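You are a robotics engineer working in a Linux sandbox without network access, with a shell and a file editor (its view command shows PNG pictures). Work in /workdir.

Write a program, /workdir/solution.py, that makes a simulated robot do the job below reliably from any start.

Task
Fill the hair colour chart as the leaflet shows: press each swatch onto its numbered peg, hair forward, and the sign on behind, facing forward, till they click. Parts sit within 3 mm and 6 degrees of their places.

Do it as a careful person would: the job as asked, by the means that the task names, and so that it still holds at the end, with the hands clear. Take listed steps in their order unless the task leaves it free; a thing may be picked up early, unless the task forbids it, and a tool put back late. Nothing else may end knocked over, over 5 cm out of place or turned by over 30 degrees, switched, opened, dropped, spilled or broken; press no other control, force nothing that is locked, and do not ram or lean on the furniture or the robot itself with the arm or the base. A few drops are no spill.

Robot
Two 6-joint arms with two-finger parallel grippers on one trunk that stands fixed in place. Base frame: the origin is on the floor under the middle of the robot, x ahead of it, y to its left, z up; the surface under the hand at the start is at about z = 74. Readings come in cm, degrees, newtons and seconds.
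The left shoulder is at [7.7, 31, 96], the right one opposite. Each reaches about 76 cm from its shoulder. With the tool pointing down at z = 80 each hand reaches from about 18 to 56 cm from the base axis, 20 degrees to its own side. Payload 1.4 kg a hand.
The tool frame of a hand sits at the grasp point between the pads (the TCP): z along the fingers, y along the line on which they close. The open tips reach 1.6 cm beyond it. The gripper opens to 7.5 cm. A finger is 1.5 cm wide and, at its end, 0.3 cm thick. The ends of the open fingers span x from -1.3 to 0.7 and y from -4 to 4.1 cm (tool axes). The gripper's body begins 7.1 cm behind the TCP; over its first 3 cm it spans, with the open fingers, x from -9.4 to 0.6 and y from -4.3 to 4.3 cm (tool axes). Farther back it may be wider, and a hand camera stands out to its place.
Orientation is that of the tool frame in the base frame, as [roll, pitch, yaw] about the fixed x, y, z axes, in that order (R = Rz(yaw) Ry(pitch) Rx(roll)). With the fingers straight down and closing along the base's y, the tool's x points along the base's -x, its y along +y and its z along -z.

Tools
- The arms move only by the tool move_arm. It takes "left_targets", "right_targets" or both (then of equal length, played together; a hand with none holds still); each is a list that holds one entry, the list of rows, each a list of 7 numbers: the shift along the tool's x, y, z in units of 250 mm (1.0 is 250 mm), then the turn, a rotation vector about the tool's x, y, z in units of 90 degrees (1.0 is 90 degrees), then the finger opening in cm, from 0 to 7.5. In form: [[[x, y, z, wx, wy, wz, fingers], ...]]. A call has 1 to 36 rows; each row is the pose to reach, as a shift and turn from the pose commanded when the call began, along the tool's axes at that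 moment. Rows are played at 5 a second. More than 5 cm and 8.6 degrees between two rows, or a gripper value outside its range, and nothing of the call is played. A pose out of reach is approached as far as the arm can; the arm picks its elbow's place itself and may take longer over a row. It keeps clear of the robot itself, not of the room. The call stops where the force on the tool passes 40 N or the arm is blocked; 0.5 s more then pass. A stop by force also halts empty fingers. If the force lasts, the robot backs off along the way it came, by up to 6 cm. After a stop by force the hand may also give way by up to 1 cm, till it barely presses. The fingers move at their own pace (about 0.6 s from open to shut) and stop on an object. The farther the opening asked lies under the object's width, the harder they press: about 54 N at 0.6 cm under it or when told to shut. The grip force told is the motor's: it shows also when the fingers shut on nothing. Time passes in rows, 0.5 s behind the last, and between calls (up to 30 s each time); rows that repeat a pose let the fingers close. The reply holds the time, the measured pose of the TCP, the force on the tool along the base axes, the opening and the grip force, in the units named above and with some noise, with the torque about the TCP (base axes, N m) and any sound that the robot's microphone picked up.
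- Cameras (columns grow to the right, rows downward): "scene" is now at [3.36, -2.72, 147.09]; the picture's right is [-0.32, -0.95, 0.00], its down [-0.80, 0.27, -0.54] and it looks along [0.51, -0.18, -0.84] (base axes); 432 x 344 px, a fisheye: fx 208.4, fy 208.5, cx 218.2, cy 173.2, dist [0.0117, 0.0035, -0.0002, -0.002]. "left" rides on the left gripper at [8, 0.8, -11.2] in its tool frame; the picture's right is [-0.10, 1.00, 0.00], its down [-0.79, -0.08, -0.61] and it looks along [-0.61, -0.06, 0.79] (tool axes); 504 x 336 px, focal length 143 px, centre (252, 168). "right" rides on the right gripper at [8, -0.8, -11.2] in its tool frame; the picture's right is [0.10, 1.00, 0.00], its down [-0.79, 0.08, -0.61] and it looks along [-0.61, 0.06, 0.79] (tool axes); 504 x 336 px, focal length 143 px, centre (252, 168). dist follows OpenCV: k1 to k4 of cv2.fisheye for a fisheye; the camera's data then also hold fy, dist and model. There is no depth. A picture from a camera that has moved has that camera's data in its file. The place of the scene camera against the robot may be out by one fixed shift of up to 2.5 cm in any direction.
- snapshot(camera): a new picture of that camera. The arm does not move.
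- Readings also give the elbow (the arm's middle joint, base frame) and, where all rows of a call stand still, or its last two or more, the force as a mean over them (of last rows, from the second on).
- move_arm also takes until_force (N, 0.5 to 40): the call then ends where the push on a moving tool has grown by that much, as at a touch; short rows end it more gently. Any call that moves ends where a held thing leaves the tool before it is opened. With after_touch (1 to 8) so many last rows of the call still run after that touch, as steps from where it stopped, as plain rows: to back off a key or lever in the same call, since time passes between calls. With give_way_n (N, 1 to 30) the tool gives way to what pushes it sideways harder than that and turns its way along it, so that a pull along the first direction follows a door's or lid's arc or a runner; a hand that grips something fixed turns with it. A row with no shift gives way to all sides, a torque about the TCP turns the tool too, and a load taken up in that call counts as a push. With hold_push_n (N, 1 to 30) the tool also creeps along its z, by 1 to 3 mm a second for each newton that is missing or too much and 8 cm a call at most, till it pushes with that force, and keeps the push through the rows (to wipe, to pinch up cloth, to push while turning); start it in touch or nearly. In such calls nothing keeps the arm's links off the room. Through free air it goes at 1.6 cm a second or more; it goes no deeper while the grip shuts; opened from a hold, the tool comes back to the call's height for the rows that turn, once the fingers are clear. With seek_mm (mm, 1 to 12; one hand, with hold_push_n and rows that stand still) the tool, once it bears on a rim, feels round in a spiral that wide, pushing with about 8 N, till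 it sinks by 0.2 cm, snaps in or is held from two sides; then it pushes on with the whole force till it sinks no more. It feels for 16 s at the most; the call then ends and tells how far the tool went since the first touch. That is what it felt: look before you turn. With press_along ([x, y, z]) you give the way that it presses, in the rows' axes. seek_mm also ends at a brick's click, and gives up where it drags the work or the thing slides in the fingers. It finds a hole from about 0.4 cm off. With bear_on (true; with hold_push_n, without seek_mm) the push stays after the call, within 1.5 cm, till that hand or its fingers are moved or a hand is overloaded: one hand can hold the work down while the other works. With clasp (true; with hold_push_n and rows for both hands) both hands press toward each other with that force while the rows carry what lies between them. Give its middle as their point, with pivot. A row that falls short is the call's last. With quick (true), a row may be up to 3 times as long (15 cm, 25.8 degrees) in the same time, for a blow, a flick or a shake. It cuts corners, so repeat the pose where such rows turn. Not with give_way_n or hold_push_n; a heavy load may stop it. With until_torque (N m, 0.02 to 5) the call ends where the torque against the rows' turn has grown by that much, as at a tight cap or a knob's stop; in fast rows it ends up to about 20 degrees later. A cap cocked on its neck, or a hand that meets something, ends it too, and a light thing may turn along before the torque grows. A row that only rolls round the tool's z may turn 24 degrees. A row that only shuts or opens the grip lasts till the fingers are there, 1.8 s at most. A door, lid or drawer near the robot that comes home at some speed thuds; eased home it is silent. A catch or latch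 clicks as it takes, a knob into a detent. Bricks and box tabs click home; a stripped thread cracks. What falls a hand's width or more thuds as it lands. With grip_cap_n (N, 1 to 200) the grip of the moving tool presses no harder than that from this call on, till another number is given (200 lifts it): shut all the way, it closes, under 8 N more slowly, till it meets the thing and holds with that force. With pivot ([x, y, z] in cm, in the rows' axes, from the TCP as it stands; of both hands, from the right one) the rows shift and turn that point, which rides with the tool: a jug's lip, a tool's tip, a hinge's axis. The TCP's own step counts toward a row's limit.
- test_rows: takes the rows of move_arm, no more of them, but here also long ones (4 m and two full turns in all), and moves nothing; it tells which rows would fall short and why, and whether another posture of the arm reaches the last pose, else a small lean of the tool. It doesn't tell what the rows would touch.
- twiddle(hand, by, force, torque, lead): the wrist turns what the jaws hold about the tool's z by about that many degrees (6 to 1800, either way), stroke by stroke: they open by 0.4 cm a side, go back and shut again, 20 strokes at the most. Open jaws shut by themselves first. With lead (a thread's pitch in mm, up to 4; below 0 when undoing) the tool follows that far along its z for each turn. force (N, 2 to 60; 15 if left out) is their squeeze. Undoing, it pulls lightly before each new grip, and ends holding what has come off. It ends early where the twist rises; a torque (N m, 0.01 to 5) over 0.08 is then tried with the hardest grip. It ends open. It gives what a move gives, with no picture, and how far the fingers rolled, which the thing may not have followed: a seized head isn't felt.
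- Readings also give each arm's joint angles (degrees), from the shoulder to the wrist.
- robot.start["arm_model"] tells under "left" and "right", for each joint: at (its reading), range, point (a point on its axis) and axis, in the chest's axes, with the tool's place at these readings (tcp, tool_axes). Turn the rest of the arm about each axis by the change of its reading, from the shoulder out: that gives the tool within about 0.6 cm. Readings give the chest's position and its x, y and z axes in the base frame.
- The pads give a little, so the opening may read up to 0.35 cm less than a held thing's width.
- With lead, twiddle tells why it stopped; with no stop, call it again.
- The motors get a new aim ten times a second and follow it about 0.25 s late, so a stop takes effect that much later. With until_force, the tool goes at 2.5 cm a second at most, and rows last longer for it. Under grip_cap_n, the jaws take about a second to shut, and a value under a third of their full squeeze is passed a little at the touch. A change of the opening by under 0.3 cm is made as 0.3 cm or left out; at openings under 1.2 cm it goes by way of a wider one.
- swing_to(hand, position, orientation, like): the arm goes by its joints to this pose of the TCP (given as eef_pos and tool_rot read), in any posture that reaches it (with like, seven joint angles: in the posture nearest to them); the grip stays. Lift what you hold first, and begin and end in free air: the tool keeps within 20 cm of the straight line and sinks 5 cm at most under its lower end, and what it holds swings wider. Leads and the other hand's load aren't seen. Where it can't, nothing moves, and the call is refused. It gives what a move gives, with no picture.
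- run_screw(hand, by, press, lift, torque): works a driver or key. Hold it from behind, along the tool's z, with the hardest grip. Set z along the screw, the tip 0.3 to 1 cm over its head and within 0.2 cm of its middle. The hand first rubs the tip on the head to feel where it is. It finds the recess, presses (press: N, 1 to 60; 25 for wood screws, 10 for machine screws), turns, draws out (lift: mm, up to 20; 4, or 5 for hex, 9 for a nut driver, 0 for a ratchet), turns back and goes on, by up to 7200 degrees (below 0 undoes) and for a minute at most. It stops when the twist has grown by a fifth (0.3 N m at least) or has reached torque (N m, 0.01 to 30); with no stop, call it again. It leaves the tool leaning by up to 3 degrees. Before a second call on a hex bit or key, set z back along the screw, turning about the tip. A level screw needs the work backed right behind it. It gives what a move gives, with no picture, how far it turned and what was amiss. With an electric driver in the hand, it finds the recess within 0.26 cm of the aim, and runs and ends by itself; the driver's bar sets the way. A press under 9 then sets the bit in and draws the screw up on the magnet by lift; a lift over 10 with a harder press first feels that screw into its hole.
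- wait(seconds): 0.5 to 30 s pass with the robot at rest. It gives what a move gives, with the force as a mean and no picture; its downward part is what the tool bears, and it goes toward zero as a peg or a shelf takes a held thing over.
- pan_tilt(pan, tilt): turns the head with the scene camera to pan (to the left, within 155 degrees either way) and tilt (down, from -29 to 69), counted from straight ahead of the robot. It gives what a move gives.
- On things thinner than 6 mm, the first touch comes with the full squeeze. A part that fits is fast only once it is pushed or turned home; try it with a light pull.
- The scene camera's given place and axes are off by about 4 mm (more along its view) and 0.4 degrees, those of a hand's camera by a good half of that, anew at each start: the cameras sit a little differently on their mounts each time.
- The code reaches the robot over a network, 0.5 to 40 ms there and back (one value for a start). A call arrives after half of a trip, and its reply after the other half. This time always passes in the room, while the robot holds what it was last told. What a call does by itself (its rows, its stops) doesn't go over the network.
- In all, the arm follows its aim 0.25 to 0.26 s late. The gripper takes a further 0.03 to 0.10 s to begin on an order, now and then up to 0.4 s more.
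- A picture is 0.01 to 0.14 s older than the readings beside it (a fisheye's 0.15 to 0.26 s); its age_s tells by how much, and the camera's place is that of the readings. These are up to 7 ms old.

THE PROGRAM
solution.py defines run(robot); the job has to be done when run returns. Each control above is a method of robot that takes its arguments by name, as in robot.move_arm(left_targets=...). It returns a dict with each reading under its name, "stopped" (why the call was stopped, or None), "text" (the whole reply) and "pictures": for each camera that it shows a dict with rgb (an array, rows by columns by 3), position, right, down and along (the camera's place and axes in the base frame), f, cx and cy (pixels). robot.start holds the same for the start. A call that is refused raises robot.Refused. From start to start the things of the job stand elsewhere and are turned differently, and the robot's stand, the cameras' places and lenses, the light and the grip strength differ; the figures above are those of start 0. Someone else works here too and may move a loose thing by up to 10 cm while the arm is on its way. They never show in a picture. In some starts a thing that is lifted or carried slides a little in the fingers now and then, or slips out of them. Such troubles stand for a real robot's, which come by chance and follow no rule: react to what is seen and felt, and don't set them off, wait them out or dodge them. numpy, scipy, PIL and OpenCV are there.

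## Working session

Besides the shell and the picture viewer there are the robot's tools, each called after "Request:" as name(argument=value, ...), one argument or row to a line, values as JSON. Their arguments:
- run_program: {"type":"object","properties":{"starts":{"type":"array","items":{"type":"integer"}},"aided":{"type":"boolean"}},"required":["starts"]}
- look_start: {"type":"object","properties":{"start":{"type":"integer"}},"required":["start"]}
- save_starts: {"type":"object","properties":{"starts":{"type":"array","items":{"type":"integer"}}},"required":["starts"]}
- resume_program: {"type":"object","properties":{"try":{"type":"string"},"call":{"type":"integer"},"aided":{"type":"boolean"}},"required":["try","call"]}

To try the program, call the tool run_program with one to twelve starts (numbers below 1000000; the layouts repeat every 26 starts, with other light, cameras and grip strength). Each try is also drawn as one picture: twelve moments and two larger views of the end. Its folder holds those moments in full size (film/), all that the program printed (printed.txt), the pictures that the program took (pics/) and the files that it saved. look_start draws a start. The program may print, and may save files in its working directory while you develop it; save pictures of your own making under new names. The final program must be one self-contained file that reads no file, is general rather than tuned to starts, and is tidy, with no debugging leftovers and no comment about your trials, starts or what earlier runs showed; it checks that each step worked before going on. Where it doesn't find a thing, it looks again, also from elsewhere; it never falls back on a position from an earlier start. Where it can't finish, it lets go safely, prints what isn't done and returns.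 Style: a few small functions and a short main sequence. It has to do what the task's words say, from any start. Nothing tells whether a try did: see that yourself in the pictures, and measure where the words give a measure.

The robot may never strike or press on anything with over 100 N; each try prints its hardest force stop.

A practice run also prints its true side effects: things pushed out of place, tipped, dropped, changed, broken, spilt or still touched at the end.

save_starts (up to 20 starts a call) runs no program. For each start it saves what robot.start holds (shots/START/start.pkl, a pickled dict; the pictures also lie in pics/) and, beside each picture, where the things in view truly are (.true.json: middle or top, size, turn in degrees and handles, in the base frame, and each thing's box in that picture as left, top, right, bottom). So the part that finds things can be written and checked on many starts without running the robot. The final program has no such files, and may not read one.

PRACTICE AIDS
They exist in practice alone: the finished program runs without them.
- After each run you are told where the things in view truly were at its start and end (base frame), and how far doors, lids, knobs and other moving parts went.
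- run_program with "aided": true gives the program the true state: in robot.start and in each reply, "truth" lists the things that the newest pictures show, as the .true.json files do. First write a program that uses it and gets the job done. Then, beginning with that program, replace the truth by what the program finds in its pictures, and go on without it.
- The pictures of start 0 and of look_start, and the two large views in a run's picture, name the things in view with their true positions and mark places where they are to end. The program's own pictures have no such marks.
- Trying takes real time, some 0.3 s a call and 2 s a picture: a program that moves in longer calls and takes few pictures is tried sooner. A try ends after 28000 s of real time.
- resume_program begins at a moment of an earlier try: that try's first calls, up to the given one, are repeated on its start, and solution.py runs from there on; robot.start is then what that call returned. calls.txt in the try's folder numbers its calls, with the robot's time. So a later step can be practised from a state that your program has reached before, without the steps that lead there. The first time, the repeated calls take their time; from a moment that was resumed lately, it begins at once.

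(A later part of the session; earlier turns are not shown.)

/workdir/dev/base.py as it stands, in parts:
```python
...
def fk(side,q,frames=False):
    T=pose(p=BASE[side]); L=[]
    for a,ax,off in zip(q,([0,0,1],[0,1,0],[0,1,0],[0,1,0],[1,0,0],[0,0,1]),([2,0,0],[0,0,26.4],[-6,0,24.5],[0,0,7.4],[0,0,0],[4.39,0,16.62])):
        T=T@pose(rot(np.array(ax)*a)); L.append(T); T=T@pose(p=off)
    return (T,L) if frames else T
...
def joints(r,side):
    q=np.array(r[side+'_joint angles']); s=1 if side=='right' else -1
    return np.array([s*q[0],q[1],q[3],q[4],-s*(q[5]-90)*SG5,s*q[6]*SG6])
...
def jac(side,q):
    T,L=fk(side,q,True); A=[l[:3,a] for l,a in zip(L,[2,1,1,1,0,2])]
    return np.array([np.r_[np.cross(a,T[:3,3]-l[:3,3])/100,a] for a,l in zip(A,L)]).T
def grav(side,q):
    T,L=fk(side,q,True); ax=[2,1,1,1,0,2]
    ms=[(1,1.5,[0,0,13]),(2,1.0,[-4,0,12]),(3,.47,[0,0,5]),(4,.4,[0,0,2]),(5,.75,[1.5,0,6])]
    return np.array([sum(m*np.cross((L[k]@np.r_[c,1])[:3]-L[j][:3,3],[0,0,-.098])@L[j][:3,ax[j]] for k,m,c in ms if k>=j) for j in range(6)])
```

View /tmp/a.png

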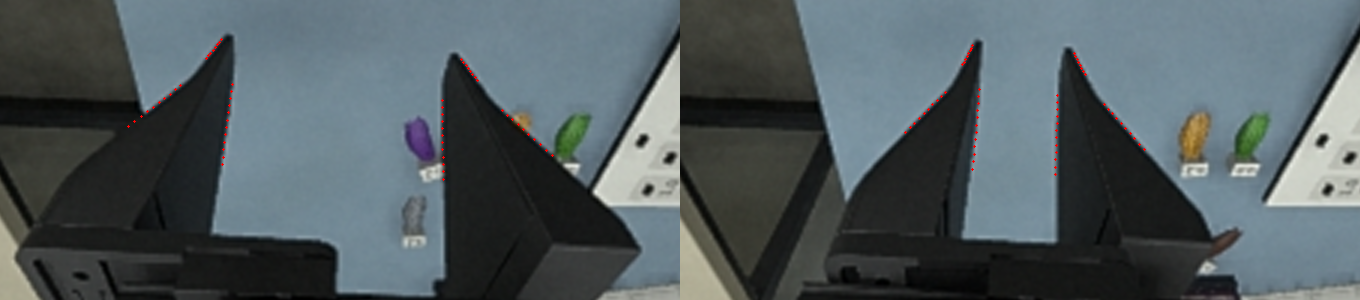

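```bash
cd /workdir/dev
cat > p1_geometry.py <<'E'
"""Fill the hair colour chart: twelve swatches and the sign are pressed onto their pegs.

The head camera maps the table. Each arm calibrates itself on the board, and its hand camera
guides every grasp and insertion. Units are cm and degrees; poses are 4 x 4 matrices.
"""
import itertools
from collections import namedtuple

import cv2
import numpy as np
from scipy.optimize import least_squares, linear_sum_assignment
from scipy.spatial.transform import Rotation

# ---------------------------------------------------------------- the things of the job

TABLE_Z = 74.0
BOARD_SIZE = (31.0, 23.0, 1.4)      # frame: middle of the top, x to the right, y to the back
PEG_SIZE = (1.36, 0.58, 0.64)
CLIP_SIZE = (2.6, 1.8, 1.8)         # frame: middle of the underside, hair along -y
HAIR_END = -6.5
SIGN_FOOT = (17.0, 2.2, 1.8)        # frame: middle of the underside, lettering towards -y
SIGN_PANEL = (16.6, 0.6, 5.0)
SIGN_HEIGHT = SIGN_FOOT[2] + SIGN_PANEL[2]

# In the leaflet's order: the back row from the left, then the front row.
SWATCHES = ("black", "chestnut", "copper", "golden", "platinum", "slate grey",
            "cherry red", "rose pink", "violet", "ink blue", "teal", "moss green")
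SIGN = "sign"
PLACES = {name: ((i % 6 - 2.5) * 4.9, 5.8 if i < 6 else -3.6, 0.0) for i, name in enumerate(SWATCHES)}
PLACES[SIGN] = (0.0, 9.9, 0.0)
SIGN_PEGS = ((-5.0, 9.9, 0.0), (5.0, 9.9, 0.0))
DOT_OFFSET, DOT_RADIUS = -5.0, 0.9


class Setback(Exception):
    """A step did not work; the caller looks again and retries."""


# ---------------------------------------------------------------- poses

def pose(turn=(0, 0, 0), shift=(0, 0, 0)):
    """Pose(s) from rotation vector(s) and shift(s)."""
    turn, shift = np.broadcast_arrays(np.asarray(turn, float), np.asarray(shift, float))
    T = np.zeros(turn.shape[:-1] + (4, 4))
    T[..., :3, :3] = Rotation.from_rotvec(np.radians(turn.reshape(-1, 3))).as_matrix().reshape(T[..., :3, :3].shape)
    T[..., :3, 3], T[..., 3, 3] = shift, 1
    return T


def at(x=0.0, y=0.0, z=0.0, yaw=0.0):
    x, y, z, yaw = np.broadcast_arrays(x, y, z, yaw)
    return pose(np.stack([0 * yaw, 0 * yaw, yaw], -1), np.stack([x, y, z], -1))


def from_vector(v):
    return pose(v[..., :3], v[..., 3:])


def to_vector(T):
    return np.r_[np.degrees(Rotation.from_matrix(T[:3, :3]).as_rotvec()), T[:3, 3]]


def inv(T):
    return np.linalg.inv(T)


def carry(T, points):
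    """Points mapped by a pose, or by each of a stack of poses."""
    moved = np.asarray(points, float) @ np.swapaxes(T[..., :3, :3], -1, -2)
    return moved + (T[..., None, :3, 3] if T.ndim > 2 else T[:3, 3])


def yaw_of(T):
    return np.degrees(np.arctan2(T[1, 0], T[0, 0]))


def gap(A, B):
    """Distance and angle between two poses."""
    v = to_vector(inv(A) @ B)
    return np.linalg.norm(v[3:]), np.linalg.norm(v[:3])


def grid(*axes):
    return np.array(list(itertools.product(*axes)), float)


def span(half, step):
    return np.arange(-round(half / step), round(half / step) + 1) * step


# ---------------------------------------------------------------- the arm's kinematics

SIDES = {"left": 1, "right": -1}
JOINT_AXES = (2, 1, 1, 1, 0, 2)
LINKS = np.array([[2, 0, 0], [0, 0, 26.4], [-6, 0, 24.5], [0, 0, 7.4], [0, 0, 0], [4.39, 0, 16.62]])
LINK_LOADS = ((1, 1.5, (0, 0, 13)), (2, 1.0, (-4, 0, 12)), (3, 0.9, (0, 0, 7)), (5, 0.75, (1.5, 0, 6)))
JOINT_LOW = np.array([-100, -25, 27, -84, -80, -113])
JOINT_HIGH = np.array([100, 105, 160, 85, 80, 113])


def link_frames(q):
    """Frames of the six links and of the tool, seen from the arm's base."""
    frames, T = [], np.eye(4)
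    for angle, axis, link in zip(q, JOINT_AXES, LINKS):
        T = T @ pose(np.eye(3)[axis] * angle)
        frames.append(T)
        T = T @ pose(shift=link)
    return frames + [T]


def forward(q):
    return link_frames(q)[-1]


def inverse(T):
    """Joint angles for tool pose(s) seen from the arm's base; out of reach gives a straight elbow."""
    R = T[..., :3, :3]
    wrist = T[..., :3, 3] - R @ LINKS[5]
    swing = np.arctan2(wrist[..., 1], wrist[..., 0])
    c, s = np.cos(swing)[..., None], np.sin(swing)[..., None]
    out, side, up = c * R[..., 0, :] + s * R[..., 1, :], c * R[..., 1, :] - s * R[..., 0, :], R[..., 2, :]
    pitch = np.arctan2(out[..., 2], up[..., 2]) % (2 * np.pi)
    r = np.hypot(wrist[..., 0], wrist[..., 1]) - LINKS[0, 0] - LINKS[3, 2] * np.sin(pitch)
    h = wrist[..., 2] - LINKS[3, 2] * np.cos(pitch)
    a, b = np.linalg.norm(LINKS[1:3], axis=1)
    bend = np.arccos(np.clip((r * r + h * h - a * a - b * b) / (2 * a * b), -1, 1))
    shoulder = np.arctan2(r, h) - np.arctan2(b * np.sin(bend), a + b * np.cos(bend))
    elbow = bend + np.arctan2(-LINKS[2, 0], LINKS[2, 2])
    lean, roll = np.arcsin(np.clip(-side[..., 2], -1, 1)), np.arctan2(side[..., 0], side[..., 1])
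    return np.degrees(np.stack([swing, shoulder, elbow, pitch - shoulder - elbow, lean, roll], -1))


def joint_margin(q):
    return np.minimum(q - JOINT_LOW, JOINT_HIGH - q).min(-1)


def jacobian(q):
    """Tool shift per degree of each joint."""
    frames = link_frames(q)
    return np.radians([np.cross(T[:3, axis], frames[-1][:3, 3] - T[:3, 3])
                       for T, axis in zip(frames, JOINT_AXES)]).T


def weight_torques(q):
    """Torques (N m) that the arm's own weight puts on its joints."""
    frames = link_frames(q)
    weights = [(link, carry(frames[link], point), mass) for link, mass, point in LINK_LOADS]
    return np.array([sum(mass * np.cross(point - T[:3, 3], [0, 0, -0.098]) @ T[:3, axis]
                         for link, point, mass in weights if link >= joint)
                     for joint, (T, axis) in enumerate(zip(frames, JOINT_AXES))])

E
cat > /tmp/t.py <<'E'
import sys; sys.path.insert(0,'/workdir/dev')
import base, pickle
from p1_geometry import *
q=np.array([20,40,70,50,-20,60.]); print(inverse(forward(q)), np.abs(forward(q)-inv(at(6,30,96))@base.fk('left',q)).max(), weight_torques(q), base.grav('left',q))
for run in ('006_start16','006_start23'):
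  L=pickle.load(open(f'/workdir/runs/{run}/log.pkl','rb'))
  for side in('left','right'):
    B=at(6,30*SIDES[side],96)
    M=[e for e in L if e['kw']!='snap' and e['side']==side][6:-2]
    Q=np.array([base.joints(e['r'],side) for e in M]); C=np.array([inv(B)@e['cmd'] for e in M]); g=np.abs([weight_torques(a) for a in Q])
    dq=np.diff(Q,axis=0); ok=np.abs(dq)>3; s=np.sign(dq)
    def res(x):
        c=inverse(from_vector(x[:6])@C)[1:]; w=np.tile(x[6:12],(len(c),1)); w[:,1]+=x[12]*(g[1:,1]-10)
        return (c-Q[1:]-s*w)*ok
    x=least_squares(lambda x:res(x).ravel(),np.zeros(13)).x; R=res(x); print(run,side,x,R.std(0))
    k=ok.all(1); E=np.array([base.jac(side,a)@np.radians(r) for a,r in zip(Q[1:][k],R[k])]); print('   cart',E.std(0)*[100,100,100,57,57,57])
    if side=='right': print(np.corrcoef(R[k].T))
E
python3 /tmp/t.py
```

```text
[ 20.  40.  70.  50. -20.  60.] 3.552713678800501e-15 [ 0.   11.41  5.77  0.48  0.23 -0.05] [ 0.   11.27  5.69  0.47  0.25 -0.05]
006_start16 left [ 0.14  0.1   0.01 -0.02  0.    0.04  0.29  0.82  0.62  0.51  0.45  0.42  0.03] [0.13 0.24 0.41 0.29 0.1  0.16]
   cart [0.09 0.08 0.07 0.13 0.12 0.15]
006_start16 right [-0.1   0.18  0.04 -0.03 -0.03  0.01  0.25  0.79  0.56  0.47  0.45  0.34  0.02] [0.12 0.2  0.35 0.26 0.14 0.17]
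   cart [0.09 0.1  0.08 0.14 0.17 0.1 ]
[[ 1.   -0.15  0.16 -0.23  0.55  0.63]
 [-0.15  1.   -0.85  0.5  -0.36  0.2 ]
 [ 0.16 -0.85  1.   -0.76  0.44 -0.18]
 [-0.23  0.5  -0.76  1.   -0.47 -0.12]
 [ 0.55 -0.36  0.44 -0.47  1.    0.4 ]
 [ 0.63  0.2  -0.18 -0.12  0.4   1.  ]]
006_start23 left [ 0.07  0.36 -0.03 -0.07  0.06  0.08  0.22  0.81  0.52  0.38  0.47  0.31  0.09] [0.12 0.23 0.39 0.37 0.14 0.17]
   cart [0.09 0.08 0.1  0.15 0.14 0.14]
006_start23 right [-0.07  0.08  0.16  0.03 -0.05  0.03  0.17  0.78  0.6   0.41  0.46  0.5   0.07] [0.13 0.34 0.62 0.37 0.1  0.18]
   cart [0.12 0.09 0.08 0.1  0.15 0.15]
[[ 1.   -0.43  0.46 -0.42  0.35  0.18]
 [-0.43  1.   -0.94  0.75 -0.14  0.24]
 [ 0.46 -0.94  1.   -0.9   0.16 -0.16]
 [-0.42  0.75 -0.9   1.   -0.28 -0.04]
 [ 0.35 -0.14  0.16 -0.28  1.    0.19]
 [ 0.18  0.24 -0.16 -0.04  0.19  1.  ]]
```

```bash
cd /workdir/dev
cat > p2_vision.py <<'E'

# ---------------------------------------------------------------- fitting edge models to hand camera pictures
# An edge sample is a row: point (3), direction (3), polarity. Outlines run anticlockwise as the
# camera sees them; polarity is 1 where the outside is brighter, -1 where darker, 0 where unknown.

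Fit = namedtuple("Fit", "pose share count")


def line(a, b, count, polarity):
    a, b = np.asarray(a, float), np.asarray(b, float)
    points = a + (np.arange(count)[:, None] + 0.5) / count * (b - a)
    return np.c_[points, np.tile((b - a) / np.linalg.norm(b - a), (count, 1)), np.full(count, polarity)]


def box_edges(foot, size, eye, polarity, pitch=0.3, inset=0.2, face=None):
    """Silhouette of a box standing on `foot`, or the outline of its one face (axis, sign)."""
    half, unit = np.array(size) / 2, np.eye(3)
    centre = foot + unit[2] * half[2]
    faces = [(axis, sign) for axis in range(3) for sign in (-1, 1)]
    seen = [face] if face else [(a, s) for a, s in faces if s * (eye[a] - centre[a]) > half[a]]
    edges = []
    for (a, s), (b, t) in itertools.product(seen, faces):
        if a != b and (b, t) not in seen:
            middle = centre + unit[a] * s * half[a] + unit[b] * t * half[b]
            length = max(half[3 - a - b] - inset, 0.05)
            along = np.cross(unit[a] * s, unit[b] * t) * length
            edges.append(line(middle - along, middle + along, int(np.ceil(2 * length / pitch)), polarity))
    return np.vstack(edges)


def board_edges(eye, filled=()):
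    """The board's white top, and the fields, dots and pegs that no part covers."""
    edges = [box_edges((0, 0, 0), (30.85, 22.9, 0), eye, -1, 0.8, 0.5, (2, 1))]
    if SIGN not in filled:
        edges += [box_edges(peg, PEG_SIZE, eye, 1) for peg in SIGN_PEGS]
    c, s = np.cos(np.arange(12) * np.pi / 6), np.sin(np.arange(12) * np.pi / 6)
    for name in SWATCHES:
        x, y, _ = PLACES[name]
        if name not in filled:
            edges.append(box_edges((x, y, 0), PEG_SIZE, eye, 1))
            edges.append(box_edges((x, y - 2.8, 0), (4.05, 8.45, 0), eye, 1, 1.5, 0.6, (2, 1)))
            if name != "platinum":
                edges.append(np.c_[x + DOT_RADIUS * c, y + DOT_OFFSET + DOT_RADIUS * s, 0 * c, -s, c, 0 * c, 1 + 0 * c])
    return np.vstack(edges)


def finger_edges(opening):
    edges = []
    for side in (1, -1):
        for ends in (((-0.98, 0, 1.0), (-2.77, 0, -1.5)), ((0.6, 0.55, -0.2), (0.6, 0.3, 1.2)),
                     ((0.6, 1.7, -3.5), (0.6, 0.85, -1.5))):
            a, b = (np.add(ends, (0, opening / 2, 0)) * (1, side, 1))[::side]
            edges.append(line(a, b, 10, 1))
    return np.vstack(edges)


def corners(foot, size):
    return foot + grid((-0.5, 0.5), (-0.5, 0.5), (0, 1)) * size


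def gripper_hulls(opening):
    """Convex pieces of the gripper as its camera sees them, in the tool frame."""
    finger = np.array([(0.6, 0, 1.7), (0.6, 0.3, 1.7), (-0.6, 0, 1.7), (-4.3, 0, -3.5), (0.6, 0, -6),
                       (0.6, 2.9, -5.8), (0.6, 2.4, -4.6), (-4.3, 2.9, -7)]) + (0, opening / 2, 0)
    return [finger, finger * (1, -1, 1), corners((-4.4, 0, -14), (10, 9.5, 8.4))]


def part_hulls(name, T):
    if name == SIGN:
        hulls = [corners((0, 0, 0), SIGN_FOOT), corners((0, 0, SIGN_FOOT[2]), SIGN_PANEL)]
    else:
        hulls = [corners((0, 0, 0), CLIP_SIZE), hair_hull()]
    return [carry(T, hull) for hull in hulls]


def hair_hull():
    return np.array([(side * half, y, z) for side in (-1, 1) for half, y, top in
                     ((0.8, -0.9, 1.3), (1.3, -3.0, 1.6), (1.3, -4.8, 1.5), (0.7, HAIR_END, 1.0)) for z in (0.2, top)])


def sample(image, pixels):
    flat = pixels.reshape(-1, pixels.shape[-2], 2).astype(np.float32)
    values = cv2.remap(image, flat[..., 0], flat[..., 1], cv2.INTER_LINEAR, borderMode=cv2.BORDER_REPLICATE)
    return values.reshape(pixels.shape[:-1] + image.shape[2:])


class View:
    """A hand camera's picture, with the camera's pose and a mask of what is in the way."""

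    def __init__(self, picture, camera):
        self.camera, self.f = camera, picture["f"]
        self.centre = np.array([picture["cx"], picture["cy"]]) - 0.5
        self.rgb = cv2.GaussianBlur(np.asarray(picture["rgb"], np.float32), (0, 0), 0.6)
        self.grey = self.rgb @ np.float32([0.5, 0.35, 0.15])
        self.hidden = np.zeros(self.grey.shape, np.uint8)

    def project(self, T, points):
        p = carry(inv(self.camera) @ T, points)
        return p[..., :2] / np.maximum(p[..., 2:], 0.5) * self.f + self.centre

    def eye(self, T):
        return (inv(T) @ self.camera)[:3, 3]

    def without(self, hulls):
        """A copy in which these convex hulls (world points) are masked too."""
        view = object.__new__(View)
        view.__dict__.update(self.__dict__, hidden=self.hidden.copy())
        for hull in hulls:
            if carry(inv(self.camera), hull)[:, 2].max() > 1:
                outline = cv2.convexHull(np.round(self.project(np.eye(4), hull)).astype(np.int32))
                cv2.fillConvexPoly(view.hidden, outline, 1)
                cv2.polylines(view.hidden, [outline], True, 1, 3)
        return view

    def shows(self, pixels):
        size = np.array(self.grey.shape[::-1])
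        index = np.clip(np.round(pixels), 0, size - 1).astype(int)
        return ((pixels > 4) & (pixels < size - 5)).all(-1) & (self.hidden[index[..., 1], index[..., 0]] == 0)

    def outline(self, T, edges):
        """Pixels and outward normals of edge samples."""
        pixels = self.project(T, edges[:, :3])
        along = self.project(T, edges[:, :3] + 0.01 * edges[:, 3:6]) - pixels
        return pixels, along[..., ::-1] * (-1, 1) / (np.linalg.norm(along, axis=-1, keepdims=True) + 1e-9)

    def find_edges(self, pixels, normals, polarity, reach):
        """Offset along each normal to the clearest edge within reach, and its contrast."""
        offsets = np.arange(-reach - 1, reach + 1.01, 0.5)
        rays = pixels[:, None] + offsets[:, None] * normals[:, None]
        profile = np.mean([sample(self.grey, rays + k * (normals[:, None, ::-1] * (1, -1))) for k in (-0.7, 0, 0.7)], 0)
        slope = profile[:, 2:] - profile[:, :-2]
        slope = np.where(polarity[:, None] == 0, np.abs(slope), slope * polarity[:, None])
        a, b, c, offsets = slope[:, :-2], slope[:, 1:-1], slope[:, 2:], offsets[2:-2]
        peaks = b * (b >= a) * (b >= c)
        best = np.arange(len(b)), np.argmax(peaks * np.exp(-0.5 * (offsets / reach) ** 2), 1)
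        vertex = (a - c)[best] / np.minimum((a - 2 * b + c)[best], -1e-6) / 4
        return offsets[best[1]] + np.clip(vertex, -0.5, 0.5), peaks[best]

    def edge_scores(self, poses, edges, blur):
        """How well the edges lie on the picture's contrasts, for each pose."""
        grey = cv2.GaussianBlur(np.log(self.grey + 15), (0, 0), blur)
        slopes = np.dstack(np.gradient(grey)[::-1]) * blur
        scores = []
        for chunk in np.array_split(poses, 1 + len(poses) * len(edges) // 200000):
            pixels, normals = self.outline(chunk, edges)
            slope = (sample(slopes, pixels) * normals).sum(-1) * edges[:, 6]
            scores.append((np.clip(slope, -0.06, 0.06) * self.shows(pixels)).mean(-1))
        return np.concatenate(scores)

    def fit(self, expected, edges, spread, start=None, reaches=(3, 2, 1.5, 1.5)):
        """The pose that lays the edges on the picture; `spread` is how far it may be from `expected`."""
        v = np.zeros(6) if start is None else to_vector(inv(expected) @ start)
        prior = np.diag(1 / np.square(spread))
        for reach in reaches:
            pixels, normals = self.outline(expected @ from_vector(v), edges)
            offset, contrast = self.find_edges(pixels, normals, edges[:, 6], reach)
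            shown, found = self.shows(pixels), pixels + offset[:, None] * normals
            trust = shown * np.clip((contrast - 1.5) / 5, 0, 1)
            for _ in range(3):
                trials = expected @ from_vector(v + np.vstack([np.zeros(6), 1e-3 * np.eye(6)]))
                misses = ((self.project(trials, edges[:, :3]) - found) * normals).sum(-1)
                J, miss = (misses[1:] - misses[0]) / 1e-3, misses[0]
                weight = trust / (1 + (3 * miss / reach) ** 2) / 0.4 ** 2
                v = v - np.linalg.solve((J * weight) @ J.T + prior, (J * weight) @ miss + prior @ v)
        count = int(((trust > 0.2) & (np.abs(miss) < 0.8)).sum())
        return Fit(expected @ from_vector(v), count / max(shown.sum(), 1), count)

E
cat > p3_arm.py <<'E'

# ---------------------------------------------------------------- one arm

MOUNT_SPREAD = (0.15, 0.15, 0.15, 0.2, 0.2, 0.3)
# Calibration: base pose (6), joint zeros (6), sag of three joints per N m, play of the base joint.
ERROR_SPREAD = np.array([0.15, 0.15, 0.05, 2.5, 2.5, 0.4, 1, 0.7, 0.7, 3, 3, 3, 0.06, 0.06, 0.15, 0.1])
ERROR_MEAN = np.array([0] * 12 + [0.07, 0.05, 0.05, 0.22])


def camera_pose(picture):
    axes = np.array([picture["right"], picture["down"], picture["along"]], float).T
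    return pose(np.degrees(Rotation.from_matrix(axes).as_rotvec()), picture["position"])


class Arm:
    """Moves by joint angles, making up for the joints' friction and for what the readings miss."""

    def __init__(self, robot, side):
        self.robot, self.side = robot, side
        self.home = at(6, 30 * SIDES[side], 96)
        self.error = ERROR_MEAN.astype(float)
        self.friction = np.array([0.23, 0.8, 0.58, 0.44, 0.46, 0.4])
        self.q, self.lag, self.clicks = None, 0.0, 0
        self.read(robot.start)
        self.aim, self.grip = self.q, self.opening
        self.mount = inv(self.home @ forward(self.q)) @ camera_pose(robot.start["pictures"][side])

    def read(self, reply):
        a, sign = np.array(reply[self.side + "_joint angles"]), SIDES[self.side]
        q = np.array([-sign * a[0], a[1], a[3], a[4], -sign * (a[5] - 90), -sign * a[6]])
        miss = reply[self.side + "_eef_pos"] - (self.home @ forward(q))[:3, 3]
        q = q + np.linalg.pinv(jacobian(q), 0.05) @ miss
        if self.q is not None:
            self.lag = np.clip(self.lag - (q[0] - self.q[0]) / max(self.error[15], 0.05), -1, 1)
        self.q, self.opening, self.reply = q, reply[self.side + "_width"], reply
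        self.force = np.array(reply[self.side + "_force"])

    def flex(self, q, error):
        """True joint angles less the read ones, without the base joint's play."""
        return error[6:12] + np.r_[0, error[12:15] * weight_torques(q)[1:4], 0, 0]

    def true_pose(self, q, lag=0.0, error=None):
        error = self.error if error is None else error
        angles = q + self.flex(q, error) + np.eye(6)[0] * lag * error[15]
        return self.home @ from_vector(error[:6]) @ forward(angles)

    @property
    def tool(self):
        return self.true_pose(self.q, self.lag)

    def joints_for(self, T):
        """Joint readings at which the tool is truly at T (one pose or a stack)."""
        q = inverse(inv(self.home @ from_vector(self.error[:6])) @ T)
        return q - self.flex(q if q.ndim == 1 else np.array([0, 50, 60, 60, 0, 0]), self.error)

    def play(self, aims, grip=None, **options):
        """Send joint aims to the motors, as rows no longer than the robot takes."""
        self.grip = self.grip if grip is None else float(np.clip(grip, 0, 7.5))
        path = [self.aim]
        for aim in aims:
            distance, angle = gap(forward(path[-1]), forward(aim))
            count = 1 + int(max(distance / 3.5, angle / 6, np.abs(aim - path[-1]).max() / 6))
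            path += list(np.linspace(path[-1], aim, count + 1)[1:])
        for first in range(1, len(path), 36):
            chunk = path[first:first + 36]
            steps = [to_vector(inv(forward(self.aim)) @ forward(aim)) for aim in chunk]
            rows = [[*map(float, v[3:] / 25), *map(float, v[:3] / 90), self.grip] for v in steps]
            reply = self.robot.move_arm(**{self.side + "_targets": [rows]}, **options)
            self.read(reply)
            self.clicks += "click" in reply["text"].lower()
            self.aim = self.q if reply["stopped"] else chunk[-1]
            if reply["stopped"]:
                return False
        return True

    def drag(self, step):
        """How far the aim must lead the joints to move them by this step."""
        friction = self.friction * (1 + 0.06 * np.eye(6)[1] * (weight_torques(self.q)[1] - 10))
        return friction * np.clip(step / 0.08, -1, 1)

    def glide(self, path, grip=None, hold=1):
        """Move through joint positions in free air."""
        before = [self.q] + list(path[:-1])
        aims = [q + self.drag(q - previous) for q, previous in zip(path, before)]
        if not self.play(aims + aims[-1:] * hold, grip):
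            raise Setback(f"the {self.side} arm was stopped: {self.reply['stopped']}")

    def joints_to(self, T):
        """Like joints_for, but taking up the base joint's play from where it is now."""
        q = self.joints_for(T)
        step = q[0] - (self.q[0] + self.lag * self.error[15])
        q[0] = self.q[0] if abs(step) < 0.05 else q[0] + np.sign(step) * self.error[15]
        return q

    def straight(self, T, grip=None, step=1.5):
        """Move the tool along a straight line."""
        start = self.tool
        v = to_vector(inv(start) @ T)
        count = 1 + int(max(np.linalg.norm(v[3:]) / step, np.linalg.norm(v[:3]) / (3 * step)))
        self.glide([self.joints_to(start @ from_vector(v * k / count)) for k in range(1, count + 1)], grip, 0)

    def settle(self, T, tolerance=0.12, tries=6):
        for _ in range(tries):
            distance, angle = gap(self.tool, T)
            if distance < tolerance and angle < 1:
                return
            self.straight(T)

    def set_grip(self, opening, **options):
        self.play([self.q] * 4, opening, **options)

    def look(self, masked=True):
        self.play([self.q])
        view = View(self.robot.snapshot(camera=self.side)["pictures"][self.side], self.tool @ self.mount)
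        return view.without([carry(self.tool, hull) for hull in gripper_hulls(self.opening)] if masked else [])

    def find_fingers(self):
        """Correct the camera's mount by where it sees the fingers."""
        fit = self.look(masked=False).fit(self.tool, finger_edges(self.opening), MOUNT_SPREAD, reaches=(6, 4, 3, 2, 1.5))
        if fit.share > 0.75:
            self.mount = inv(fit.pose) @ self.tool @ self.mount
        return fit.share > 0.75

    def calibrate(self, sightings):
        """Fit the arm's errors to (joints, play, true tool pose) triples; returns each one's misfit."""
        def misfits(error):
            return np.array([to_vector(inv(self.true_pose(q, lag, error)) @ T) for q, lag, T in sightings])

        def residuals(error):
            return np.r_[(misfits(error) / (0.15, 0.15, 0.15, 0.07, 0.07, 0.07)).ravel(), (error - ERROR_MEAN) / ERROR_SPREAD]

        self.error = least_squares(residuals, self.error, loss="soft_l1", f_scale=1.5, max_nfev=20).x
        return np.linalg.norm(misfits(self.error)[:, 3:], axis=1)

E
cat > hook.py <<'E'

# ---- dev only
import pickle, time, traceback
np.set_printoptions(precision=2, suppress=True, linewidth=190)
LOG = []
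class Logged:
    def __init__(s, robot): s.robot = robot; s.start = robot.start; s.Refused = robot.Refused; s.truth = robot.start.get('truth'); s.n = 0
    def __getattr__(s, name):
        def call(**kw):
            r = getattr(s.robot, name)(**kw); s.n += 1
            if r.get('truth'): s.truth = list({**{t['name']: t for t in s.truth or []}, **{t['name']: t for t in r['truth']}}.values())
            LOG.append((name, kw, {k: v for k, v in r.items() if k != 'pictures'}))
            return r
        return call
def thing(robot, name):
    return [t for t in robot.truth if name in t['name']][0]
def true_of(robot, name):
    t = thing(robot, name); T = at(*t['centre'], t['yaw'])
    return T @ (at(0, 0, .3) if name == 'board' else at(0, 0, -3.4) if name == 'sign' else at(0, 2.82, -.9))
_run = run
def run(robot):
    try: _run(Logged(robot))
    finally: pickle.dump(LOG, open('log.pkl', 'wb'))
E
cat > ex4.py <<'E'
DOWN=pose((0,180,0))
def grasp_pose(flip,tilt):
    R=at(yaw=-90*flip)@pose((0,-tilt,0))@DOWN
    low=carry(R,[(.6,0,1.6),(-.55,0,1.6)])[:,2].min(); mid=carry(R,(-.1,0,1.0))
    return at(-mid[0],-mid[1],.35-low)@R
def calib(arm,board):
    rng=np.random.default_rng(1); sg=SIDES[arm.side]; N=3000
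    T=at(rng.uniform(28,54,N),sg*rng.uniform(-8,30,N),rng.uniform(82,88,N),rng.uniform(-130,130,N))@pose(np.c_[rng.uniform(-10,10,N),-rng.uniform(-10,30,N),np.zeros(N)])@DOWN
    q=arm.joints_for(T); c=carry(inv(T@arm.mount),board[None,:3,3])[:,0]
    ok=(joint_margin(q)>2)&(c[:,2]>13)&(np.abs(c[:,0]/c[:,2])<.9)&(c[:,1]/c[:,2]>-.7)&(c[:,1]/c[:,2]<-.05)&(c[:,2]<28)
    q=q[ok]; pick=[0]
    while len(pick)<8: pick.append(np.argmax(np.min([np.linalg.norm((q-q[k])*[1,1,.7,1,1.5,.7],axis=1) for k in pick],0)))
    todo=list(q[pick]); S=[]; print(ok.sum(),arm.find_fingers())
    while todo:
        arm.glide([todo.pop(np.argmin([np.abs(a-arm.q).max() for a in todo]))]); v=arm.look(); E=board_edges(v.eye(board))
        C=v.camera@pose(grid(span(8,1),span(8,1),span(4.5,3)))@inv(v.camera)@board
        f=v.fit(board,E,(5,5,5,4,4,3),C[np.argmax(v.edge_scores(C,E[::3],2))],(8,6,4,3,2)); f=v.fit(f.pose,board_edges(v.eye(f.pose)),(5,5,5,4,4,3))
        print(arm.q,f.share,f.count,to_vector(inv(board)@f.pose))
        if f.share>.7 and f.count>200: S.append((arm.q,arm.lag,board@inv(f.pose)@arm.tool)); m=arm.calibrate(S)
    print(m,arm.error)
def see_board(arm,v,board,hulls=()):
    return v.without(hulls).fit(board,board_edges(v.eye(board)),(.4,.4,2,.5,.5,.25),reaches=(5,3,2,1.5))
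def top_edges(pol=-1): return box_edges((0,0,0),CLIP_SIZE,None,pol,.25,.2,(2,1))
def run(robot):
    A=Arm(robot,'right'); Lf=Arm(robot,'left'); board=true_of(robot,'board'); A.glide([A.joints_for(at(35,-25,90)@DOWN)]); calib(A,board)
    name='moss green'; S=true_of(robot,name); G=grasp_pose(1,10)
    A.glide([A.joints_for(at(z=9)@S@G)],4.4); A.straight(at(z=3.5)@S@G)
    for k in range(2):
        v=A.look(); f=v.fit(S,top_edges(),(.3,.3,10,.6,.6,.12),reaches=(5,3,2,1.5)); print('clip',f.share,f.count,to_vector(inv(true_of(robot,name))@f.pose)); S=f.pose
        A.settle(at(z=[1.8,0][k])@S@G)
    print('at grasp',to_vector(inv(S@G)@A.tool)); A.look(); A.set_grip(0); print(A.opening,A.reply['right_grasp_force'],thing(robot,name)); H=inv(A.tool)@S
    A.look(); A.straight(at(z=6)@A.tool); v=A.look()
    print('held truth',to_vector(inv(A.tool@H)@true_of(robot,name)),thing(robot,name))
    raw=A.look(False); f=raw.fit(A.tool@H,top_edges(),(1,.5,1,.3,.15,.12)); print('held',f.share,to_vector(inv(A.tool@H)@f.pose)); H=inv(A.tool)@f.pose
    print('held truth',to_vector(inv(A.tool@H)@true_of(robot,name)))
    P=board@at(*PLACES[name]); A.glide([A.joints_for(at(z=4)@P@inv(H))])
    for off in [(.3,0),(0,.3),(-.2,0),(0,-.2),(.1,.1),(0,0),(0,0)]:
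        A.settle(at(z=1.3)@P@at(*off)@inv(H))
        for k in range(5):
            v=A.look(); f=see_board(A,v,board,part_hulls(name,A.tool@H)); board=f.pose; P=board@at(*PLACES[name]); e=to_vector(inv(P@at(*off))@A.tool@H)
            if np.hypot(*e[3:5])<.06: break
            A.straight(at(z=1.3)@P@at(*off)@inv(H))
        print('OFF',off,k,round(f.share,2),f.count,'seen',e,'truth',to_vector(inv(true_of(robot,'board')@at(*PLACES[name]))@true_of(robot,name)))
        for z in(.9,.5,.1,-.4):
            A.straight(at(z=z)@P@at(*off)@inv(H)); print('  ',z,to_vector(inv(P)@A.tool@H),to_vector(inv(true_of(robot,'board')@at(*PLACES[name]))@true_of(robot,name))[2:],thing(robot,name)['tilt'],A.force,A.clicks)
        v=A.look()
        if to_vector(inv(P)@A.tool@H)[5]<.45: break
    print('PRESS',robot.n)
    for z in(-1,-2,-3,-4,-5,-6,-7):
        A.play([A.joints_for(at(z=z)@P@inv(H))]); print('  ',z,to_vector(inv(P)@A.tool@H),to_vector(inv(true_of(robot,'board')@at(*PLACES[name]))@true_of(robot,name))[2:],thing(robot,name)['tilt'],A.force,A.clicks,A.reply['stopped'])
        if A.clicks or A.reply['stopped']: print([k for k in A.reply if 'left' not in k and 'right' not in k],A.reply['text'][-200:]); break
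    A.look(); A.set_grip(3.6); A.straight(at(z=4)@A.tool); A.look(); print(thing(robot,name),thing(robot,'board'))
E
cat p1_geometry.py p2_vision.py p3_arm.py ex4.py hook.py > ../solution.py; python3 -c "import ast;ast.parse(open('../solution.py').read())"
```

```text
(no output)
```

Request:
run_program(
  starts=[2],
  aided=true,
)

```text
start 2: the program ran to its end; ended at 192 s after 97 calls; force stops 0; side effects: none; picture: runs/008_start2/film.png
truly, at the start (base frame, cm): colour chart board middle [50.9, -0.9, 75.1], turned -90.0 degrees; rose pink hair swatch middle [39.4, 21.1, 74.9], turned -21.0 degrees; copper hair swatch middle [44.8, 28.4, 74.9], turned -92.0 degrees; teal hair swatch middle [41.6, 36.6, 74.9], turned -91.0 degrees; platinum hair swatch middle [52.6, 20.5, 74.9], turned 82.0 degrees; cherry red hair swatch middle [58.9, 26.4, 74.9], turned 92.0 degrees; black hair swatch middle [59.3, 37.2, 74.9], turned -68.0 degrees; moss green hair swatch middle [39.1, -21.0, 74.9], turned -101.0 degrees; golden hair swatch middle [41.2, -27.1, 74.9], turned -99.0 degrees; violet hair swatch middle [47.1, -38.9, 74.9], turned -64.0 degrees; chestnut hair swatch middle [59.9, -20.0, 74.9], turned -83.0 degrees; ink blue hair swatch middle [63.0, -28.3, 74.9], turned -107.0 degrees; slate grey hair swatch middle [52.2, -28.2, 74.9], turned -70.0 degrees; hair colour sign middle [79.1, -22.3, 77.4], turned -76.0 degrees
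truly, at the end (base frame, cm): colour chart board middle [50.9, -0.9, 75.1], turned -90.0 degrees; rose pink hair swatch middle [39.4, 21.1, 74.9], turned -21.0 degrees; copper hair swatch middle [44.8, 28.4, 74.9], turned -92.0 degrees; teal hair swatch middle [41.6, 36.6, 74.9], turned -91.0 degrees; platinum hair swatch middle [52.6, 20.5, 74.9], turned 82.0 degrees; cherry red hair swatch middle [58.9, 26.4, 74.9], turned 92.0 degrees; black hair swatch middle [59.3, 37.2, 74.9], turned -68.0 degrees; moss green hair swatch middle [39.0, -20.2, 74.9], turned -75.0 degrees; golden hair swatch middle [42.0, -27.3, 74.9], turned -88.0 degrees; violet hair swatch middle [47.1, -38.9, 74.9], turned -64.0 degrees; chestnut hair swatch middle [59.9, -20.0, 74.9], turned -83.0 degrees; ink blue hair swatch middle [63.0, -28.3, 74.9], turned -107.0 degrees; slate grey hair swatch middle [52.2, -28.2, 74.9], turned -70.0 degrees; hair colour sign middle [79.1, -22.3, 77.4], turned -76.0 degrees
  0.19  0.11  0.08]
[46.98 44.88 70.91 52.62 23.21 72.3 ] 0.9742647058823529 530 [ 0.34  0.28  0.03 -0.07  0.08  0.13]
[ 22.59  25.75 109.9   39.78  -8.59 100.  ] 0.9812206572769953 418 [ 0.17  0.19 -0.06 -0.08  0.07  0.01]
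[0.06 0.02 0.09 0.02 0.06 0.13 0.06 0.08] [-0.17 -0.81  0.   -0.55  0.76 -0.04  0.08  0.03 -0.   -1.24  2.01 -1.4   0.04  0.07  0.16  0.11]
clip 1.0 8 [-0.    0.   -4.85  0.11  0.02 -0.  ]
clip 1.0 1 [ -0.     0.   -18.86   1.58  -0.33  -0.  ]
at grasp [-0.08  1.54 36.95 -1.23  2.99  0.37]
0.0 45.2 {'name': 'moss green hair swatch', 'centre': [39.0, -20.2, 74.9], 'size': [2.8, 7.4, 1.8], 'yaw': -74.0, 'tilt': 0, 'foot_top_z': [74.0, 75.8]}
held truth [ -4.4   17.14 136.34  -2.12  -7.52  -3.79] {'name': 'moss green hair swatch', 'centre': [39.0, -20.2, 74.9], 'size': [2.8, 7.4, 1.8], 'yaw': -75.0, 'tilt': 0, 'foot_top_z': [74.0, 75.8]}
held 0.03333333333333333 [-0.05 -0.    0.02 -0.    0.03  0.01]
held truth [ -6.28  23.11 170.75  -0.12  -7.92  -3.24]
OFF (0.3, 0) 4 0.98 377 seen [  3.01  -9.54 -70.23  12.51   1.29   1.04] truth [ 0.    0.   15.    6.32 -5.58 -1.4 ]
   0.9 [  1.88  -4.59 -35.31   6.39   2.92   0.69] [15.    6.32 -5.58 -1.4 ] 0 [-1.5  0.1  0.5] 0
   0.5 [  1.75  -4.54 -35.47   6.39   2.96   0.37] [15.    6.32 -5.58 -1.4 ] 0 [-1.  -0.1  1. ] 0
   0.1 [  2.03  -4.33 -35.29   6.42   3.16   0.01] [15.    6.32 -5.58 -1.4 ] 0 [3.  0.7 0.9] 0
   -0.4 [  1.75  -4.42 -35.34   6.48   3.03  -0.45] [15.    6.32 -5.58 -1.4 ] 0 [ 0.7 -0.4  0.1] 0
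PRESS 84
   -1 [  0.8   -5.37 -36.37   7.01   2.64  -1.62] [15.    6.32 -5.58 -1.4 ] 0 [-1.2 -0.7  0.1] 0 None
   -2 [  0.96  -5.25 -36.27   6.98   2.73  -1.68] [15.    6.32 -5.58 -1.4 ] 0 [-2.6 -0.7  3.8] 0 None
   -3 [  0.99  -5.23 -36.27   6.98   2.73  -1.73] [15.    6.32 -5.58 -1.4 ] 0 [ 0.5 -0.8  7.7] 0 None
   -4 [  0.97  -5.22 -36.28   6.97   2.74  -1.76] [15.    6.32 -5.58 -1.4 ] 0 [-2.   0.1 11.6] 0 None
   -5 [  0.95  -5.24 -36.17   6.97   2.74  -1.8 ] [15.    6.32 -5.58 -1.4 ] 0 [-3.8 -1.2 16.4] 0 None
   -6 [  0.86  -5.31 -36.17   6.97   2.74  -1.89] [15.    6.32 -5.58 -1.4 ] 0 [-4.2  0.  19. ] 0 None
   -7 [  0.6   -5.61 -36.14   7.     2.75  -1.96] [15.    6.32 -5.58 -1.4 ] 0 [-4.2  1.2 23.6] 0 None
{'name': 'moss green hair swatch', 'centre': [39.0, -20.2, 74.9], 'size': [2.8, 7.4, 1.8], 'yaw': -75.0, 'tilt': 0, 'foot_top_z': [74.0, 75.8]} {'name': 'colour chart board', 'centre': [50.9, -0.9, 75.1], 'size': [31.0, 23.0, 2.2], 'yaw': -90.0, 'tilt': 0, 'foot_top_z': [74.0, 76.2]}
```

```bash
cd /workdir/runs/008_start2; head -12 printed.txt; python3 - <<'E'
import pickle,numpy as np
np.set_printoptions(precision=2,suppress=True,linewidth=190)
L=pickle.load(open('log.pkl','rb'))
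for i,(n,kw,r) in enumerate(L[24:48],24):
    if n=='move_arm':
        rows=np.array(kw['right_targets'][0]); print(i,len(rows),rows[-1]*[25,25,25,90,90,90,1],r['right_joint angles'],r['right_eef_pos'],r['stopped'],r['t'])
E
```

```text
453 True
[ 5.77 43.84 72.52 57.5  -4.29  6.2 ] 0.9829222011385199 518 [-2.63  2.09 -1.2  -0.12 -0.11  0.07]
[ 49.4   67.93  28.29  83.76   7.1  -45.3 ] 0.9905437352245863 419 [-0.34  0.66 -0.09 -0.2  -0.22  0.15]
[ 31.14  53.2   59.31  70.61 -26.51 -95.6 ] 0.9928571428571429 417 [-0.23  0.12  0.24 -0.27 -0.18 -0.04]
[ 49.46  12.57 116.2   42.52   4.63 -51.9 ] 0.9741035856573705 489 [ 0.23  0.3  -0.1  -0.08  0.1   0.34]
[ 16.37  15.06 122.24  41.9  -29.37 -90.2 ] 0.8982725527831094 468 [ 0.01 -0.16  0.02  0.05 -0.02 -0.16]
[ 12.9    9.41 127.81  14.2    7.3   19.8 ] 0.9530075187969925 507 [ 0.33 -0.16 -0.34  0.19  0.11  0.08]
[46.98 44.88 70.91 52.62 23.21 72.3 ] 0.9742647058823529 530 [ 0.34  0.28  0.03 -0.07  0.08  0.13]
[ 22.59  25.75 109.9   39.78  -8.59 100.  ] 0.9812206572769953 418 [ 0.17  0.19 -0.06 -0.08  0.07  0.01]
[0.06 0.02 0.09 0.02 0.06 0.13 0.06 0.08] [-0.17 -0.81  0.   -0.55  0.76 -0.04  0.08  0.03 -0.   -1.24  2.01 -1.4   0.04  0.07  0.16  0.11]
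clip 1.0 8 [-0.    0.   -4.85  0.11  0.02 -0.  ]
clip 1.0 1 [ -0.     0.   -18.86   1.58  -0.33  -0.  ]
24 11 [ -2.68 -13.44   1.91   7.74  29.64  51.33   7.5 ] [22.5, 25.7, 0.0, 109.9, 39.7, 81.4, 100.0] [38.09, -9.4, 83.43] None 34.2
25 1 [ 0.07 -0.11  0.33  0.39 -0.69 -0.69  7.5 ] [22.6, 25.7, 0.0, 109.9, 39.8, 81.4, 100.0] [38.02, -9.36, 83.4] None 34.9
27 36 [-14.07  -0.23  -3.25  -0.68 -16.82 155.32   4.4 ] [14.3, 27.4, 0.0, 101.3, 59.4, 83.4, -113.7] [40.8, -23.31, 84.43] None 43.1
28 8 [ -0.36  -1.77  -0.48  -1.83  -1.6  -39.73   4.4 ] [14.4, 27.5, 0.0, 100.9, 59.9, 83.6, -117.2] [40.97, -23.14, 84.49] None 44.0
29 14 [ 0.91  0.29  5.88 -0.08 -0.23  0.13  4.4 ] [14.2, 32.9, 0.0, 106.7, 48.6, 83.7, -117.4] [40.75, -23.33, 79.0] None 47.4
30 7 [-0.83  1.21 -0.05  2.1   2.1  36.07  4.4 ] [15.3, 33.5, 0.0, 106.8, 46.1, 85.0, -80.6] [38.95, -23.95, 78.86] None 49.3
32 20 [  0.36  -1.81   1.38  -1.07  -2.29 -31.31   4.4 ] [13.5, 34.9, 0.0, 107.5, 44.4, 83.5, -113.5] [41.23, -23.77, 77.47] None 53.9
33 13 [ 0.01  0.02  0.   -0.05  0.02  0.    4.4 ] [13.2, 34.9, 0.0, 108.1, 44.0, 83.8, -113.7] [40.97, -24.05, 77.27] None 57.0
34 13 [-0.04 -0.06  0.01  0.22 -0.12 -0.    4.4 ] [13.6, 34.9, 0.0, 108.3, 44.3, 83.6, -113.4] [40.72, -23.85, 77.22] None 60.1
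35 14 [ 0.01  0.01 -0.   -0.05  0.03 -0.    4.4 ] [13.5, 35.0, 0.0, 108.2, 44.6, 83.5, -113.3] [40.55, -23.89, 77.16] None 63.5
36 14 [ 0.   0.  -0.  -0.   0.  -0.   4.4] [13.5, 35.0, 0.0, 108.4, 44.5, 83.5, -113.6] [40.54, -23.91, 77.11] None 66.8
37 13 [-0.   -0.    0.    0.01 -0.01 -0.    4.4 ] [13.5, 35.0, 0.0, 108.6, 43.9, 83.6, -113.0] [40.54, -23.93, 77.06] None 69.9
38 7 [-0.87  2.06  0.57  1.75  2.68 36.3   4.4 ] [14.5, 35.0, 0.0, 109.0, 41.3, 85.1, -76.2] [38.75, -24.45, 77.21] None 71.9
40 22 [ -0.14  -2.28   1.29  -2.01  -2.41 -36.29   4.4 ] [13.1, 36.8, 0.0, 108.8, 41.4, 84.0, -113.6] [41.0, -24.18, 75.93] None 76.8
41 14 [-0.08 -0.13  0.02  0.45 -0.26  0.    4.4 ] [13.2, 37.0, 0.0, 109.3, 40.6, 83.8, -113.3] [40.84, -24.08, 75.62] None 80.2
42 14 [ 0.02  0.04 -0.01 -0.13  0.07 -0.    4.4 ] [12.8, 37.1, 0.0, 109.2, 42.6, 84.8, -113.5] [40.14, -24.83, 75.69] None 83.5
43 14 [-0.08 -0.14  0.02  0.48 -0.26 -0.    4.4 ] [12.9, 37.1, 0.0, 109.4, 43.3, 85.2, -112.4] [39.7, -25.0, 75.73] None 86.8
44 14 [ 0.  -0.  -0.   0.   0.  -0.   4.4] [13.1, 37.0, 0.0, 109.5, 43.2, 84.8, -112.3] [39.68, -24.79, 75.72] None 90.2
45 14 [ 0.  -0.  -0.   0.   0.  -0.   4.4] [12.9, 37.0, 0.0, 109.3, 42.8, 84.0, -113.1] [39.92, -24.56, 75.7] None 93.5
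46 7 [-1.26  2.98  0.15  0.    2.29 36.96  4.4 ] [14.3, 36.9, 0.0, 110.1, 38.6, 84.6, -76.4] [38.46, -24.48, 75.69] None 95.4
```

```bash
cd /workdir/dev; sed -i 's/yaw=-90\*flip/yaw=90*flip/' ex4.py; python3 - <<'E'
s=open('p3_arm.py').read()
s=s.replace('''        before = [self.q] + list(path[:-1])
''','''        if joint_margin(path[-1]) < -2.5:
            raise Setback(f"the {self.side} arm cannot reach that far")
        before = [self.q] + list(path[:-1])
''')
open('p3_arm.py','w').write(s)
s=open('ex4.py').read()
s=s.replace("        print(arm.q,f.share,f.count,to_vector(inv(board)@f.pose))\n","")
open('ex4.py','w').write(s)
E
cat p1_geometry.py p2_vision.py p3_arm.py ex4.py hook.py > ../solution.py
```

```text
(no output)
```

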